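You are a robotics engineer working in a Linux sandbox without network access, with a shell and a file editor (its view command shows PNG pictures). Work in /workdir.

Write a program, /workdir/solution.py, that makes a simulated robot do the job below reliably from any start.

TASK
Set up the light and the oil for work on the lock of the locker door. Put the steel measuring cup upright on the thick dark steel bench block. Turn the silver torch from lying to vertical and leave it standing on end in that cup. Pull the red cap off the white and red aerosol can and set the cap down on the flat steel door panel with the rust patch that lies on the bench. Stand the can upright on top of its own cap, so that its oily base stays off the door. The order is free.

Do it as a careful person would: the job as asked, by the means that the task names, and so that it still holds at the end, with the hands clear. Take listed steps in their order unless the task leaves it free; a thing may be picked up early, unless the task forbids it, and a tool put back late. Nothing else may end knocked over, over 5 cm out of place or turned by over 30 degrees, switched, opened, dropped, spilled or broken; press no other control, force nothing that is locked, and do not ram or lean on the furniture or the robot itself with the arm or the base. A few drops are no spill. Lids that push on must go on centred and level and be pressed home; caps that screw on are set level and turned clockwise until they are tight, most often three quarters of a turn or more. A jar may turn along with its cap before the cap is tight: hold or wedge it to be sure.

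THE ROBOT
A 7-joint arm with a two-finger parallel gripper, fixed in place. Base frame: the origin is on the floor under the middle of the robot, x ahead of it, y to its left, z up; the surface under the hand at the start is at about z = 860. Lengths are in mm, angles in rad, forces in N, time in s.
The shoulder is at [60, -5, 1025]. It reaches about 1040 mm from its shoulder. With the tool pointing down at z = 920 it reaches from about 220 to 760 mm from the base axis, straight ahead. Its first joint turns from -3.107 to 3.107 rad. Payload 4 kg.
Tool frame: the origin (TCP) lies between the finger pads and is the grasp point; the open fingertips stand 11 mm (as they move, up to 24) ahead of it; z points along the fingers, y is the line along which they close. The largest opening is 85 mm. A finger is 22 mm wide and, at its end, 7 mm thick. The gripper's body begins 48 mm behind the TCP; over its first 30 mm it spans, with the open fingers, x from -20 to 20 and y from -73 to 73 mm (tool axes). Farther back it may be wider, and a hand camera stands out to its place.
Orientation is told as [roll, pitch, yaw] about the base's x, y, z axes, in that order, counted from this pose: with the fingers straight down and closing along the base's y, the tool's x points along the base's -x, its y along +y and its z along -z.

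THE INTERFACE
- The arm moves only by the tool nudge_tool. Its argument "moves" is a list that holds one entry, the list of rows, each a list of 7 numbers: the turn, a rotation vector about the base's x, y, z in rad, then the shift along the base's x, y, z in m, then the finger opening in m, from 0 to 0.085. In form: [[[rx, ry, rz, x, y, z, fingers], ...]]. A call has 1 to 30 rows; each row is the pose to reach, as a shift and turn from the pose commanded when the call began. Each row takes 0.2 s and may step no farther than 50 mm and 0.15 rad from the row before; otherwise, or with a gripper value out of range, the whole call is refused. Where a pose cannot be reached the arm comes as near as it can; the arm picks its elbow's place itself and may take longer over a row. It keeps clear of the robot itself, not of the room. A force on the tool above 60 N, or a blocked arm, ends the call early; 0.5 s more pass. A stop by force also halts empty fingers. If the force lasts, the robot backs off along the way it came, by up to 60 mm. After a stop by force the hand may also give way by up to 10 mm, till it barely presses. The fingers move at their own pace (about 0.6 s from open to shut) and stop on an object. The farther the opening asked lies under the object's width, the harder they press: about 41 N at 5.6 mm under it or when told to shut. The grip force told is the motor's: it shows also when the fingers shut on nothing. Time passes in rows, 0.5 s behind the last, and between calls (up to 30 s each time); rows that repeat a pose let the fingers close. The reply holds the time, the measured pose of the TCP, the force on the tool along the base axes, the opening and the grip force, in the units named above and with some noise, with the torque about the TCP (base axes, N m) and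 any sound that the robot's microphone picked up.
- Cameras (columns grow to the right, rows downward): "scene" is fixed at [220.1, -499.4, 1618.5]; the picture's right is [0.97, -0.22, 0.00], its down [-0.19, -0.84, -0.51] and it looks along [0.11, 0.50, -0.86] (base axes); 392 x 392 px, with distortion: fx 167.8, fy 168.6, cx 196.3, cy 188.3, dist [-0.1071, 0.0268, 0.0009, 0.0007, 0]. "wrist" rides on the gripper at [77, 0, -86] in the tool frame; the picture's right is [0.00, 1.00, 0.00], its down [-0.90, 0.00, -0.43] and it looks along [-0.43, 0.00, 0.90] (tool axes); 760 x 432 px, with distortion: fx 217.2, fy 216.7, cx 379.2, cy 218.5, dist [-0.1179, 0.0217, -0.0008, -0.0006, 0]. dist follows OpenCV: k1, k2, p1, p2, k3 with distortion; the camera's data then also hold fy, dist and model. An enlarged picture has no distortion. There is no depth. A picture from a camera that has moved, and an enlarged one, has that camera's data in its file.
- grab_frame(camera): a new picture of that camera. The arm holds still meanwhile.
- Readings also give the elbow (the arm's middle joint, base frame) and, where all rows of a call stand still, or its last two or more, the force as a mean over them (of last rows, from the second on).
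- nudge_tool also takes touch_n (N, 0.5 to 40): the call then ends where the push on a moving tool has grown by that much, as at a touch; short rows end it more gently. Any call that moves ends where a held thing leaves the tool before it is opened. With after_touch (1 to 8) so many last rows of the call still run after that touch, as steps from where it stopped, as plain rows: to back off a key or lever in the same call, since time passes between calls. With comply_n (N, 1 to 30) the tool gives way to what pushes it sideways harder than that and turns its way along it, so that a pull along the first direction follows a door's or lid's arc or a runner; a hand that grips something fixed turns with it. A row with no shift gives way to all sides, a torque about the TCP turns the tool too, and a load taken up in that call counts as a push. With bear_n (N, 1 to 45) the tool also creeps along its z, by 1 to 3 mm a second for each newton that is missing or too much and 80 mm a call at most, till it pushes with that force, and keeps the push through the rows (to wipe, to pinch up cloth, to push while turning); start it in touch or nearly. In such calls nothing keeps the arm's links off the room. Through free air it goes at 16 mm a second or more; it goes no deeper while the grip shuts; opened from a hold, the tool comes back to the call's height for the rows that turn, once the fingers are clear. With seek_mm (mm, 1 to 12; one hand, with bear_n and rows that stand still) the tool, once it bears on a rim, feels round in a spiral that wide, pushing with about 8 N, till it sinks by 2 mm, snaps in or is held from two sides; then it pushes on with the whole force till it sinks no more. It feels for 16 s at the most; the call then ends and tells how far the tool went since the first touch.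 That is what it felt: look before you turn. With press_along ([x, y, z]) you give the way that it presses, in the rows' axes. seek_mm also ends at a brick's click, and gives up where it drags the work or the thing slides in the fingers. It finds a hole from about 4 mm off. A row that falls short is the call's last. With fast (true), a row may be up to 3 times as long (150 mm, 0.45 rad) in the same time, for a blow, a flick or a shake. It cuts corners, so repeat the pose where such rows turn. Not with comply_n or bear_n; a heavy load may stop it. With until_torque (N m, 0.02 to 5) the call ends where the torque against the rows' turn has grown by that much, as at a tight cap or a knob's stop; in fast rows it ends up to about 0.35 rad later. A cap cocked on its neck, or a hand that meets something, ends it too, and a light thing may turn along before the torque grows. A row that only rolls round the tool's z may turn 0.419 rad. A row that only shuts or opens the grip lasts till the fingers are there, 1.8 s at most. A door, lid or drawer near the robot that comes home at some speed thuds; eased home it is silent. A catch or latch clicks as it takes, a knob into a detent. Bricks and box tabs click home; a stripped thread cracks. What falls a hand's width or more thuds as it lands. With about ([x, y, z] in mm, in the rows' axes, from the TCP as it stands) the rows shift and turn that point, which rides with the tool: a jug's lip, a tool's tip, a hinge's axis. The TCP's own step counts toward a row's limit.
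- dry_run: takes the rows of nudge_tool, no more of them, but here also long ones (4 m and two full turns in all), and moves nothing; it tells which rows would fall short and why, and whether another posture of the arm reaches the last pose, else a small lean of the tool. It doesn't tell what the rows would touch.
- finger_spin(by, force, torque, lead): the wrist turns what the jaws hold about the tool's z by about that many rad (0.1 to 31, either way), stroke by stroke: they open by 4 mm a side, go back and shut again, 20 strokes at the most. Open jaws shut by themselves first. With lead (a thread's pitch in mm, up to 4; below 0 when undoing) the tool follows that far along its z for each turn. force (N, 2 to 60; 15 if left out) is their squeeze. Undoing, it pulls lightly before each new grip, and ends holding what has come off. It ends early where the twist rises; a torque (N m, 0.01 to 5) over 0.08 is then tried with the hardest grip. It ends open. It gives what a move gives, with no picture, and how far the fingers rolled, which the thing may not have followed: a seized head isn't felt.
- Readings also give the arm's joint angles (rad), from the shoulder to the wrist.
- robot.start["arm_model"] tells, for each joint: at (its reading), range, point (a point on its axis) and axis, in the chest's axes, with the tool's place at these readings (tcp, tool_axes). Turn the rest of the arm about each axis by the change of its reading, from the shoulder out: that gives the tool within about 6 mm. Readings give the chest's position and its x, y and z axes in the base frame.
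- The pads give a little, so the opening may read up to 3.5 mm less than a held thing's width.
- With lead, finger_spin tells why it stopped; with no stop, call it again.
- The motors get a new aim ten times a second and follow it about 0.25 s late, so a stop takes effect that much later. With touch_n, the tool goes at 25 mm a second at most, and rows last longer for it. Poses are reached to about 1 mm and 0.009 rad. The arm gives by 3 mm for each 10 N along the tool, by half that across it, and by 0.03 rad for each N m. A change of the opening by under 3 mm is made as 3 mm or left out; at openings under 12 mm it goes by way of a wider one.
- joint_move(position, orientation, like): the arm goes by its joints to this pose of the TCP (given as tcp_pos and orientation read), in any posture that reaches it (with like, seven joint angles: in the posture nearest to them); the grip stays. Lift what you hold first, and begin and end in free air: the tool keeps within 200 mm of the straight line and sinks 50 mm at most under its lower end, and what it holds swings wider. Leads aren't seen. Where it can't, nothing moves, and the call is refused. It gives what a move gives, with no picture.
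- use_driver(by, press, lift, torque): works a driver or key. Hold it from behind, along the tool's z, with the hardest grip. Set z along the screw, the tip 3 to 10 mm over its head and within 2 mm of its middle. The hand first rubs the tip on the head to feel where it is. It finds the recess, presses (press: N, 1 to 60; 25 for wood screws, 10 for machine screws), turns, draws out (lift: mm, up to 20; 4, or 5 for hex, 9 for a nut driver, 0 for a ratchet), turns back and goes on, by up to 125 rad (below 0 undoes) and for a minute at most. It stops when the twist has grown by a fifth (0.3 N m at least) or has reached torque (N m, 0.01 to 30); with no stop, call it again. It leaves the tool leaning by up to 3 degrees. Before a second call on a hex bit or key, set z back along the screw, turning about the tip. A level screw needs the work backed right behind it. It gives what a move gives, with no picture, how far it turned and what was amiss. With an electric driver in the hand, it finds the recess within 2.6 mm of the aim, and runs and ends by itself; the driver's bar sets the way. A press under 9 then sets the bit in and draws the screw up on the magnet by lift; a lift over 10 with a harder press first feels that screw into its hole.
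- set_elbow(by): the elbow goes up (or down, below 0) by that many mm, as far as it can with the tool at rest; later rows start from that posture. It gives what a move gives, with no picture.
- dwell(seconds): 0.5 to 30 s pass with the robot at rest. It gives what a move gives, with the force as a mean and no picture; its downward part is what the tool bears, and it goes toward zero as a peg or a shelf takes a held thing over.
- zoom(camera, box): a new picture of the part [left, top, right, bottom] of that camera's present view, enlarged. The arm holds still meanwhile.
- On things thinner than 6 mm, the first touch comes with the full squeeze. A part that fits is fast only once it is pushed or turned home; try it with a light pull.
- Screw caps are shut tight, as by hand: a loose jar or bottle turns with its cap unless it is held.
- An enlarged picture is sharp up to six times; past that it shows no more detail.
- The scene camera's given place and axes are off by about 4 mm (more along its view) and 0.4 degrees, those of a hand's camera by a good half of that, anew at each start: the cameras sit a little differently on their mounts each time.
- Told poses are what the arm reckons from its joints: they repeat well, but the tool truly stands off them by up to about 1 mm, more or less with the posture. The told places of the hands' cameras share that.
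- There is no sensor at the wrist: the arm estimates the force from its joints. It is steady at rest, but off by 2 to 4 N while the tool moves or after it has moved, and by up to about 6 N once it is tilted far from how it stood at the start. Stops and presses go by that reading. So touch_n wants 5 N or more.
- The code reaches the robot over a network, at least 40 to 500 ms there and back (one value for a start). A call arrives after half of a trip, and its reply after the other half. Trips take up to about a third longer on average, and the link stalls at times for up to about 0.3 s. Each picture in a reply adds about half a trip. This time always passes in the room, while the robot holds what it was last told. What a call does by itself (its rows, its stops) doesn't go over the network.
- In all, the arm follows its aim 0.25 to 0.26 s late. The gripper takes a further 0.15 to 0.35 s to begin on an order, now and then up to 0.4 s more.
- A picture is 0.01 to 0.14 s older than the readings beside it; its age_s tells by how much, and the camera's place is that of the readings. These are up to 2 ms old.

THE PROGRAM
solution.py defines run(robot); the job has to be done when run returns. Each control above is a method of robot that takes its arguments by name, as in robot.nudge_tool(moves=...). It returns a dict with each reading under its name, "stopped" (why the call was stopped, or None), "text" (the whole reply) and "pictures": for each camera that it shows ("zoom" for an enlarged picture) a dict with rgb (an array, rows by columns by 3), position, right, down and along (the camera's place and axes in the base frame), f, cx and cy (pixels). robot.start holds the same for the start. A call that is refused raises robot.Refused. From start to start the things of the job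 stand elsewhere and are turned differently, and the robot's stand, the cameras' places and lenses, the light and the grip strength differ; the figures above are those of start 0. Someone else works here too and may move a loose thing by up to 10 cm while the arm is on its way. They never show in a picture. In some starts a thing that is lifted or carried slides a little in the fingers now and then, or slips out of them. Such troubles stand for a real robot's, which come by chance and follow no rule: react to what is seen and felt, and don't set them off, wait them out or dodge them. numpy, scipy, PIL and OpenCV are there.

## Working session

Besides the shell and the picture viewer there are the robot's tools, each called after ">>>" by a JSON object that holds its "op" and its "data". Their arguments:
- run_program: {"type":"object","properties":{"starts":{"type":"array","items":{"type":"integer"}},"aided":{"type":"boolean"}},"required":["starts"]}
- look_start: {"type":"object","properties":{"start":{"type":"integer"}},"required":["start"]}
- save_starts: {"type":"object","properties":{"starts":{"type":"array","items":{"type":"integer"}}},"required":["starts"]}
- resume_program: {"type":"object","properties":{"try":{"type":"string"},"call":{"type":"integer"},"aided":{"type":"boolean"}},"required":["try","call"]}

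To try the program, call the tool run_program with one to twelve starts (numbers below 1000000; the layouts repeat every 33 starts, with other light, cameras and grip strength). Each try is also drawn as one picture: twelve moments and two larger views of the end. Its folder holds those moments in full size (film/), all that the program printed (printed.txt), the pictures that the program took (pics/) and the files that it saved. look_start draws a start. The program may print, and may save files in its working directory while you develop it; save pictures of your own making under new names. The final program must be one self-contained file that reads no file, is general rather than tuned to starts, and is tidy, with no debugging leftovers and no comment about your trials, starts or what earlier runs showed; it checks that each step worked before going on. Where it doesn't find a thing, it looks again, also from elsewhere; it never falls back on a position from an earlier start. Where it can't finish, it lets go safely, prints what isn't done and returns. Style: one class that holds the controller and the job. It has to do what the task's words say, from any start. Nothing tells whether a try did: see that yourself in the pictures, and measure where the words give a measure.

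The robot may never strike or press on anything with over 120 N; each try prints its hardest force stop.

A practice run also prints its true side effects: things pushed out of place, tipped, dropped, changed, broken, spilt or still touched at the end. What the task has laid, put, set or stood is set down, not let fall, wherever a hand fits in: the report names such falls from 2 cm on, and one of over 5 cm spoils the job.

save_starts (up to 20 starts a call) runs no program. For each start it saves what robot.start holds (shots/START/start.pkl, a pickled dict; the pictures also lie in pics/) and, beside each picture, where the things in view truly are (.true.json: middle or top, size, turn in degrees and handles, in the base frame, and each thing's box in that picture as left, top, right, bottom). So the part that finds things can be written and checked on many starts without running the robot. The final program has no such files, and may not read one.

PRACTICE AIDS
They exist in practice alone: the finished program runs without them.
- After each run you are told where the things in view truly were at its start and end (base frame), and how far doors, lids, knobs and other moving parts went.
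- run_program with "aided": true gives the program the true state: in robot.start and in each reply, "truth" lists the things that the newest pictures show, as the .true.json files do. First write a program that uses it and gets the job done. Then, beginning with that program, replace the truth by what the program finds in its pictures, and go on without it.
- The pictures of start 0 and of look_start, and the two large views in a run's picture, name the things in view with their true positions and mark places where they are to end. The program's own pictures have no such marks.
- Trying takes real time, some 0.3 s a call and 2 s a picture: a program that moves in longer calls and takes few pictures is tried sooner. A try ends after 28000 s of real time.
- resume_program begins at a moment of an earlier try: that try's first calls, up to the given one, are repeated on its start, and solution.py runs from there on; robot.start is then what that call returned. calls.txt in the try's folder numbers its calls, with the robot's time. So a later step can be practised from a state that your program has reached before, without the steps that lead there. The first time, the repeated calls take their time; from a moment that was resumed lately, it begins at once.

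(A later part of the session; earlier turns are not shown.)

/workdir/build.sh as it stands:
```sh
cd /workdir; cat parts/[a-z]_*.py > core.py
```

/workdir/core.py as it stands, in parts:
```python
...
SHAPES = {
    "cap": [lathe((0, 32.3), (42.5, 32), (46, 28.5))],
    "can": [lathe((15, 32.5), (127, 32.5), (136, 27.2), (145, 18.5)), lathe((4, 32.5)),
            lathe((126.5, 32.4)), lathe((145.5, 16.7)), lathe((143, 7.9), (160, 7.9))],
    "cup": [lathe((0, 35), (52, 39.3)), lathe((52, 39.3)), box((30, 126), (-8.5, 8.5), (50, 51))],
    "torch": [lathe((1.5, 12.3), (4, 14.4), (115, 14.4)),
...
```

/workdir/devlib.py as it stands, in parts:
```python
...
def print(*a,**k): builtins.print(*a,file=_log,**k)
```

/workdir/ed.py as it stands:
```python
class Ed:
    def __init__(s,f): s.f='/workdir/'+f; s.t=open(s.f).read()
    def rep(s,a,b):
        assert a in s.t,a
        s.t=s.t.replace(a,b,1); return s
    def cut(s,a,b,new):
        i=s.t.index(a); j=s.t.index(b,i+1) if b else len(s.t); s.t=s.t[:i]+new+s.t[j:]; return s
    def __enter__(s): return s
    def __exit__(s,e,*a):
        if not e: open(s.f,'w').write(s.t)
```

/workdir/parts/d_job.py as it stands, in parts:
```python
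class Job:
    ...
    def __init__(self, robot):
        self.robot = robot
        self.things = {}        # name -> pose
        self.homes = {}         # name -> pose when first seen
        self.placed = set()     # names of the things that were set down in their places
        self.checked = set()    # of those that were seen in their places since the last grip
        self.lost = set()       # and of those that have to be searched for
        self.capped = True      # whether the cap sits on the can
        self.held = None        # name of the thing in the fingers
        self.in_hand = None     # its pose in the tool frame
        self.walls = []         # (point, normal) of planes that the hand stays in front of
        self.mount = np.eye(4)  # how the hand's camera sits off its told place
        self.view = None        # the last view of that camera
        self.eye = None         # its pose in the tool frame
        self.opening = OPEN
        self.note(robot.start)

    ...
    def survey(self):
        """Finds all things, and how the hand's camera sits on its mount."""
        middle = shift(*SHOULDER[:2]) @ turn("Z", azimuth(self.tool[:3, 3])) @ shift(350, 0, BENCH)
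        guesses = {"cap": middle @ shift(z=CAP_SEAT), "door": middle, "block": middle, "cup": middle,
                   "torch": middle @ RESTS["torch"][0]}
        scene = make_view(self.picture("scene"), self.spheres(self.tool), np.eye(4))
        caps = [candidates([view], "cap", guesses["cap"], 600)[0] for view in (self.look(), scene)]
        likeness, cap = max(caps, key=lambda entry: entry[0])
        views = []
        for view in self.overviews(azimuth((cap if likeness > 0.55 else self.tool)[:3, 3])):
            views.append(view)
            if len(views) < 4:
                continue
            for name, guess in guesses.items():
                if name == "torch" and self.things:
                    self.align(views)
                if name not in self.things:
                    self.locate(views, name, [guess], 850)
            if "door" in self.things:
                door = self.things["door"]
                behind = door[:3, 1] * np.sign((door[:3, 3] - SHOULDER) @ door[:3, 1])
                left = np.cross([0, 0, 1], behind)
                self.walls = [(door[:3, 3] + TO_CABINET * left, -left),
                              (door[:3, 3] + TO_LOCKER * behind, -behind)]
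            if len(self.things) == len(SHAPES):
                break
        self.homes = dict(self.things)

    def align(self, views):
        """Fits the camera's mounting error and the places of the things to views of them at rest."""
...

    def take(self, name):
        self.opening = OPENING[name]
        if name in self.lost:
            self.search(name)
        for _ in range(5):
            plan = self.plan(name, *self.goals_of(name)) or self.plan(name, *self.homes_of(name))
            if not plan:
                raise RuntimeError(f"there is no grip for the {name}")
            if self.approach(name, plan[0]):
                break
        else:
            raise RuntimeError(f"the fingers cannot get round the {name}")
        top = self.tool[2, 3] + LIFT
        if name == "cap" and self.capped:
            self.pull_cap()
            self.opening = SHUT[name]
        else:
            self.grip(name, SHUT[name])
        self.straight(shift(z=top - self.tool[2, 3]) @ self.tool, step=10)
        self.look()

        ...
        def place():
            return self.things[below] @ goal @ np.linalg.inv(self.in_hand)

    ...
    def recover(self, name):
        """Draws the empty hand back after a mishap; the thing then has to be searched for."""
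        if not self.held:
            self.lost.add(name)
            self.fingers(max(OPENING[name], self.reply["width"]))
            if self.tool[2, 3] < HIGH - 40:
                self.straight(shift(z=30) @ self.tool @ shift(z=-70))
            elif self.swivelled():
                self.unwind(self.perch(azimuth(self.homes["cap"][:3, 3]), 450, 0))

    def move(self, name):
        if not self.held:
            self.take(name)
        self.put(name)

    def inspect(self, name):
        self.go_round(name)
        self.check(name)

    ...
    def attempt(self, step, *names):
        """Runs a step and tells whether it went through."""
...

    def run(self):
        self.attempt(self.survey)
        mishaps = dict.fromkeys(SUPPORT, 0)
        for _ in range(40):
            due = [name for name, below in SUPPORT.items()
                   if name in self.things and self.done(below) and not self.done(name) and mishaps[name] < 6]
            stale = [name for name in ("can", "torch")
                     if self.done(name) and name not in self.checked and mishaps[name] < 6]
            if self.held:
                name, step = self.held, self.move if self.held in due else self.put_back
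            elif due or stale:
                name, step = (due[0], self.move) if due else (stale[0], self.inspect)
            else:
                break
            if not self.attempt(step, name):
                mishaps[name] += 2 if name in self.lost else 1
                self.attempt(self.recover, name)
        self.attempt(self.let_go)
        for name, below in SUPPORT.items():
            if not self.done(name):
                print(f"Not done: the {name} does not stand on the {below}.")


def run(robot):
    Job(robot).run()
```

>>> {"op": "run_program", "data": {"starts": [166,30,0,4], "aided": true}}

```text
start 166: the program ran to its end; ended at 284 s after 137 calls; force stops 0; side effects: none; picture: runs/033_start166/film.png
truly, at the start (base frame, mm): measuring cup middle [574.0, 85.0, 886.0], turned -159.0 degrees; steel bench block middle [227.0, 537.0, 885.0], turned -46.0 degrees; torch middle [751.0, -24.0, 882.0], turned 126.0 degrees; penetrating oil can middle [504.0, 237.0, 941.0], turned 72.0 degrees; locker box door panel middle [501.0, 539.0, 870.0], turned -47.0 degrees; lid middle [504.0, 237.0, 1013.0], turned 72.0 degrees
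truly, at the end (base frame, mm): measuring cup middle [249.0, 566.0, 936.0], turned 54.0 degrees; steel bench block middle [227.0, 537.0, 885.0], turned -46.0 degrees; torch middle [228.0, 530.0, 997.0], turned 141.0 degrees; penetrating oil can middle [503.0, 539.0, 1006.0], turned 140.0 degrees; locker box door panel middle [501.0, 539.0, 870.0], turned -47.0 degrees; lid middle [500.0, 539.0, 903.0], turned 80.0 degrees; locker box door stop middle [654.0, 595.0, 985.0], turned to 40.0 degrees (shut -45.0, open 60.0); spare locker key middle [597.0, 336.0, 862.0], turned 25.0 degrees; left fixing tab middle [744.0, 631.0, 1125.0], turned to 50.0 degrees (shut 0.0, open 60.0); hinge screw middle [686.0, 313.0, 865.0], turned -105.0 degrees; screw tray middle [696.0, 273.0, 869.0], turned -45.0 degrees; locker box hinge middle [840.0, 409.0, 985.0], turned to 0.0 degrees (shut 0.0, open 95.0); right fixing tab middle [907.0, 469.0, 1125.0], turned to 50.0 degrees (shut 0.0, open 60.0); steel locker box middle [840.0, 560.0, 987.0], turned -45.0 degrees
truly, parts that move: locker box hinge turns from 0 (shut) to 95 (open) degrees: 0 at the start, 0 to 0 on the way, 0 at the end; middle bench drawer slides from 0 (shut) to 320 (open) mm: 0 at the start, 0 to 0 on the way, 0 at the end; locker box door stop turns from -45 (shut) to 60 (open) degrees: 40 at the start, 40 to 40 on the way, 40 at the end; left bench drawer slides from 0 (shut) to 320 (open) mm: 0 at the start, 0 to 0 on the way, 0 at the end; locker box door lock barrel turns from 0 (shut) to 360 (open) degrees: -0 at the start, -0 to -0 on the way, 0 at the end; left fixing tab turns from 0 (shut) to 60 (open) degrees: 50 at the start, 50 to 50 on the way, 50 at the end; right fixing tab turns from 0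 (shut) to 60 (open) degrees: 50 at the start, 50 to 50 on the way, 50 at the end; right bench drawer slides from 0 (shut) to 320 (open) mm: 0 at the start, 0 to 0 on the way, 0 at the end
move: the torch has left the fingers

start 30: the program ran to its end; ended at 217 s after 111 calls; force stops 0; side effects: none; picture: runs/033_start30/film.png
truly, at the start (base frame, mm): measuring cup middle [519.0, 135.0, 886.0], turned 134.0 degrees; steel bench block middle [391.0, 371.0, 885.0], turned 96.0 degrees; torch middle [721.0, 59.0, 882.0], turned -134.0 degrees; penetrating oil can middle [590.0, 255.0, 941.0], turned -106.0 degrees; locker box door panel middle [537.0, 574.0, 870.0], turned -47.0 degrees; lid middle [590.0, 255.0, 1013.0], turned -106.0 degrees
truly, at the end (base frame, mm): measuring cup middle [410.0, 408.0, 936.0], turned 62.0 degrees; steel bench block middle [391.0, 371.0, 885.0], turned 95.0 degrees; torch middle [390.0, 371.0, 997.0], turned 115.0 degrees; penetrating oil can middle [530.0, 522.0, 1006.0], turned -68.0 degrees; locker box door panel middle [537.0, 574.0, 870.0], turned -47.0 degrees; lid middle [528.0, 522.0, 903.0], turned -81.0 degrees; spare locker key middle [633.0, 371.0, 862.0], turned 25.0 degrees; locker box door stop middle [690.0, 630.0, 985.0], turned to 40.0 degrees (shut -45.0, open 60.0); hinge screw middle [689.0, 320.0, 865.0], turned -25.0 degrees; hinge screw middle [722.0, 348.0, 865.0], turned -105.0 degrees; screw tray middle [732.0, 308.0, 869.0], turned -45.0 degrees; hinge screw middle [740.0, 322.0, 865.0], turned 55.0 degrees; left fixing tab middle [780.0, 666.0, 1125.0], turned to 50.0 degrees (shut 0.0, open 60.0); locker box hinge middle [876.0, 444.0, 985.0], turned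 to 0.0 degrees (shut 0.0, open 95.0); right fixing tab middle [942.0, 504.0, 1125.0], turned to 50.0 degrees (shut 0.0, open 60.0); steel locker box middle [875.0, 595.0, 987.0], turned -45.0 degrees
truly, parts that move: locker box hinge turns from 0 (shut) to 95 (open) degrees: 0 at the start, 0 to 0 on the way, 0 at the end; middle bench drawer slides from 0 (shut) to 320 (open) mm: 0 at the start, 0 to 0 on the way, 0 at the end; locker box door stop turns from -45 (shut) to 60 (open) degrees: 40 at the start, 40 to 40 on the way, 40 at the end; left bench drawer slides from 0 (shut) to 320 (open) mm: 0 at the start, 0 to 0 on the way, 0 at the end; left fixing tab turns from 0 (shut) to 60 (open) degrees: 50 at the start, 50 to 50 on the way, 50 at the end; locker box door lock barrel turns from 0 (shut) to 360 (open) degrees: -0 at the start, -0 to -0 on the way, 0 at the end; right bench drawer slides from 0 (shut) to 320 (open) mm: 0 at the start, 0 to 0 on the way, 0 at the end; right fixing tab turns from 0 (shut) to 60 (open) degrees: 50 at the start, 50 to 50 on the way, 50 at the end

start 0: the program ran to its end; ended at 192 s after 109 calls; force stops 0; side effects: none; picture: runs/033_start0/film.png
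truly, at the start (base frame, mm): measuring cup middle [434.0, -324.0, 886.0], turned 158.0 degrees; steel bench block middle [408.0, 73.0, 885.0], turned 57.0 degrees; torch middle [359.0, -523.0, 882.0], turned 73.0 degrees; penetrating oil can middle [418.0, -86.0, 941.0], turned -134.0 degrees; locker box door panel middle [685.0, 76.0, 870.0], turned -92.0 degrees; lid middle [418.0, -86.0, 1013.0], turned -134.0 degrees
truly, at the end (base frame, mm): measuring cup middle [443.0, 50.0, 936.0], turned -32.0 degrees; steel bench block middle [408.0, 73.0, 885.0], turned 57.0 degrees; torch middle [407.0, 73.0, 997.0], turned 88.0 degrees; penetrating oil can middle [685.0, 76.0, 1006.0], turned -151.0 degrees; locker box door panel middle [685.0, 76.0, 870.0], turned -92.0 degrees; lid middle [684.0, 76.0, 903.0], turned -121.0 degrees; locker box door stop middle [833.0, 8.0, 985.0], turned to 40.0 degrees (shut -45.0, open 60.0); left fixing tab middle [922.0, -30.0, 1125.0], turned to 50.0 degrees (shut 0.0, open 60.0); spare locker key middle [610.0, -135.0, 862.0], turned -20.0 degrees; locker box hinge middle [834.0, -255.0, 985.0], turned to 0.0 degrees (shut 0.0, open 95.0); screw tray middle [635.0, -250.0, 869.0], turned -90.0 degrees; right fixing tab middle [922.0, -260.0, 1125.0], turned to 50.0 degrees (shut 0.0, open 60.0); steel locker box middle [940.0, -148.0, 987.0], turned -90.0 degrees
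truly, parts that move: locker box door stop turns from -45 (shut) to 60 (open) degrees: 40 at the start, 40 to 40 on the way, 40 at the end; locker box hinge turns from 0 (shut) to 95 (open) degrees: 0 at the start, 0 to 0 on the way, 0 at the end; left fixing tab turns from 0 (shut) to 60 (open) degrees: 50 at the start, 50 to 50 on the way, 50 at the end; middle bench drawer slides from 0 (shut) to 320 (open) mm: 0 at the start, 0 to 0 on the way, 0 at the end; left bench drawer slides from 0 (shut) to 320 (open) mm: 0 at the start, 0 to 0 on the way, 0 at the end; locker box door lock barrel turns from 0 (shut) to 360 (open) degrees: -0 at the start, -0 to -0 on the way, 0 at the end; right fixing tab turns from 0 (shut) to 60 (open) degrees: 50 at the start, 50 to 50 on the way, 50 at the end; right bench drawer slides from 0 (shut) to 320 (open) mm: 0 at the start, 0 to 0 on the way, 0 at the end

start 4: the program ran to its end; ended at 271 s after 162 calls; force stops 0; side effects: none; picture: runs/033_start4/film.png
truly, at the start (base frame, mm): measuring cup middle [499.0, 121.0, 886.0], turned 43.0 degrees; steel bench block middle [183.0, 554.0, 885.0], turned 148.0 degrees; torch middle [631.0, -32.0, 882.0], turned 65.0 degrees; penetrating oil can middle [411.0, 212.0, 941.0], turned 173.0 degrees; locker box door panel middle [501.0, 539.0, 870.0], turned -47.0 degrees; lid middle [411.0, 212.0, 1013.0], turned 173.0 degrees
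truly, at the end (base frame, mm): measuring cup middle [181.0, 595.0, 936.0], turned 92.0 degrees; steel bench block middle [183.0, 554.0, 885.0], turned 148.0 degrees; torch middle [179.0, 558.0, 997.0], turned -104.0 degrees; penetrating oil can middle [502.0, 539.0, 1006.0], turned -79.0 degrees; locker box door panel middle [501.0, 539.0, 870.0], turned -47.0 degrees; lid middle [502.0, 539.0, 903.0], turned -155.0 degrees; locker box door stop middle [654.0, 595.0, 985.0], turned to 40.0 degrees (shut -45.0, open 60.0); left fixing tab middle [744.0, 631.0, 1125.0], turned to 50.0 degrees (shut 0.0, open 60.0); spare locker key middle [597.0, 336.0, 862.0], turned 25.0 degrees; locker box hinge middle [840.0, 409.0, 985.0], turned to 0.0 degrees (shut 0.0, open 95.0); screw tray middle [696.0, 273.0, 869.0], turned -45.0 degrees; right fixing tab middle [907.0, 469.0, 1125.0], turned to 50.0 degrees (shut 0.0, open 60.0); steel locker box middle [840.0, 560.0, 987.0], turned -45.0 degrees
truly, parts that move: middle bench drawer slides from 0 (shut) to 320 (open) mm: 0 at the start, 0 to 0 on the way, 0 at the end; left bench drawer slides from 0 (shut) to 320 (open) mm: 0 at the start, 0 to 0 on the way, 0 at the end; locker box door stop turns from -45 (shut) to 60 (open) degrees: 40 at the start, 40 to 40 on the way, 40 at the end; left fixing tab turns from 0 (shut) to 60 (open) degrees: 50 at the start, 50 to 50 on the way, 50 at the end; locker box hinge turns from 0 (shut) to 95 (open) degrees: 0 at the start, 0 to 0 on the way, 0 at the end; locker box door lock barrel turns from 0 (shut) to 360 (open) degrees: -0 at the start, -0 to -0 on the way, -0 at the end; right fixing tab turns from 0 (shut) to 60 (open) degrees: 50 at the start, 50 to 50 on the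 way, 50 at the end; right bench drawer slides from 0 (shut) to 320 (open) mm: 0 at the start, 0 to 0 on the way, 0 at the end
move: the can has left the fingers
move: the can has left the fingers
```

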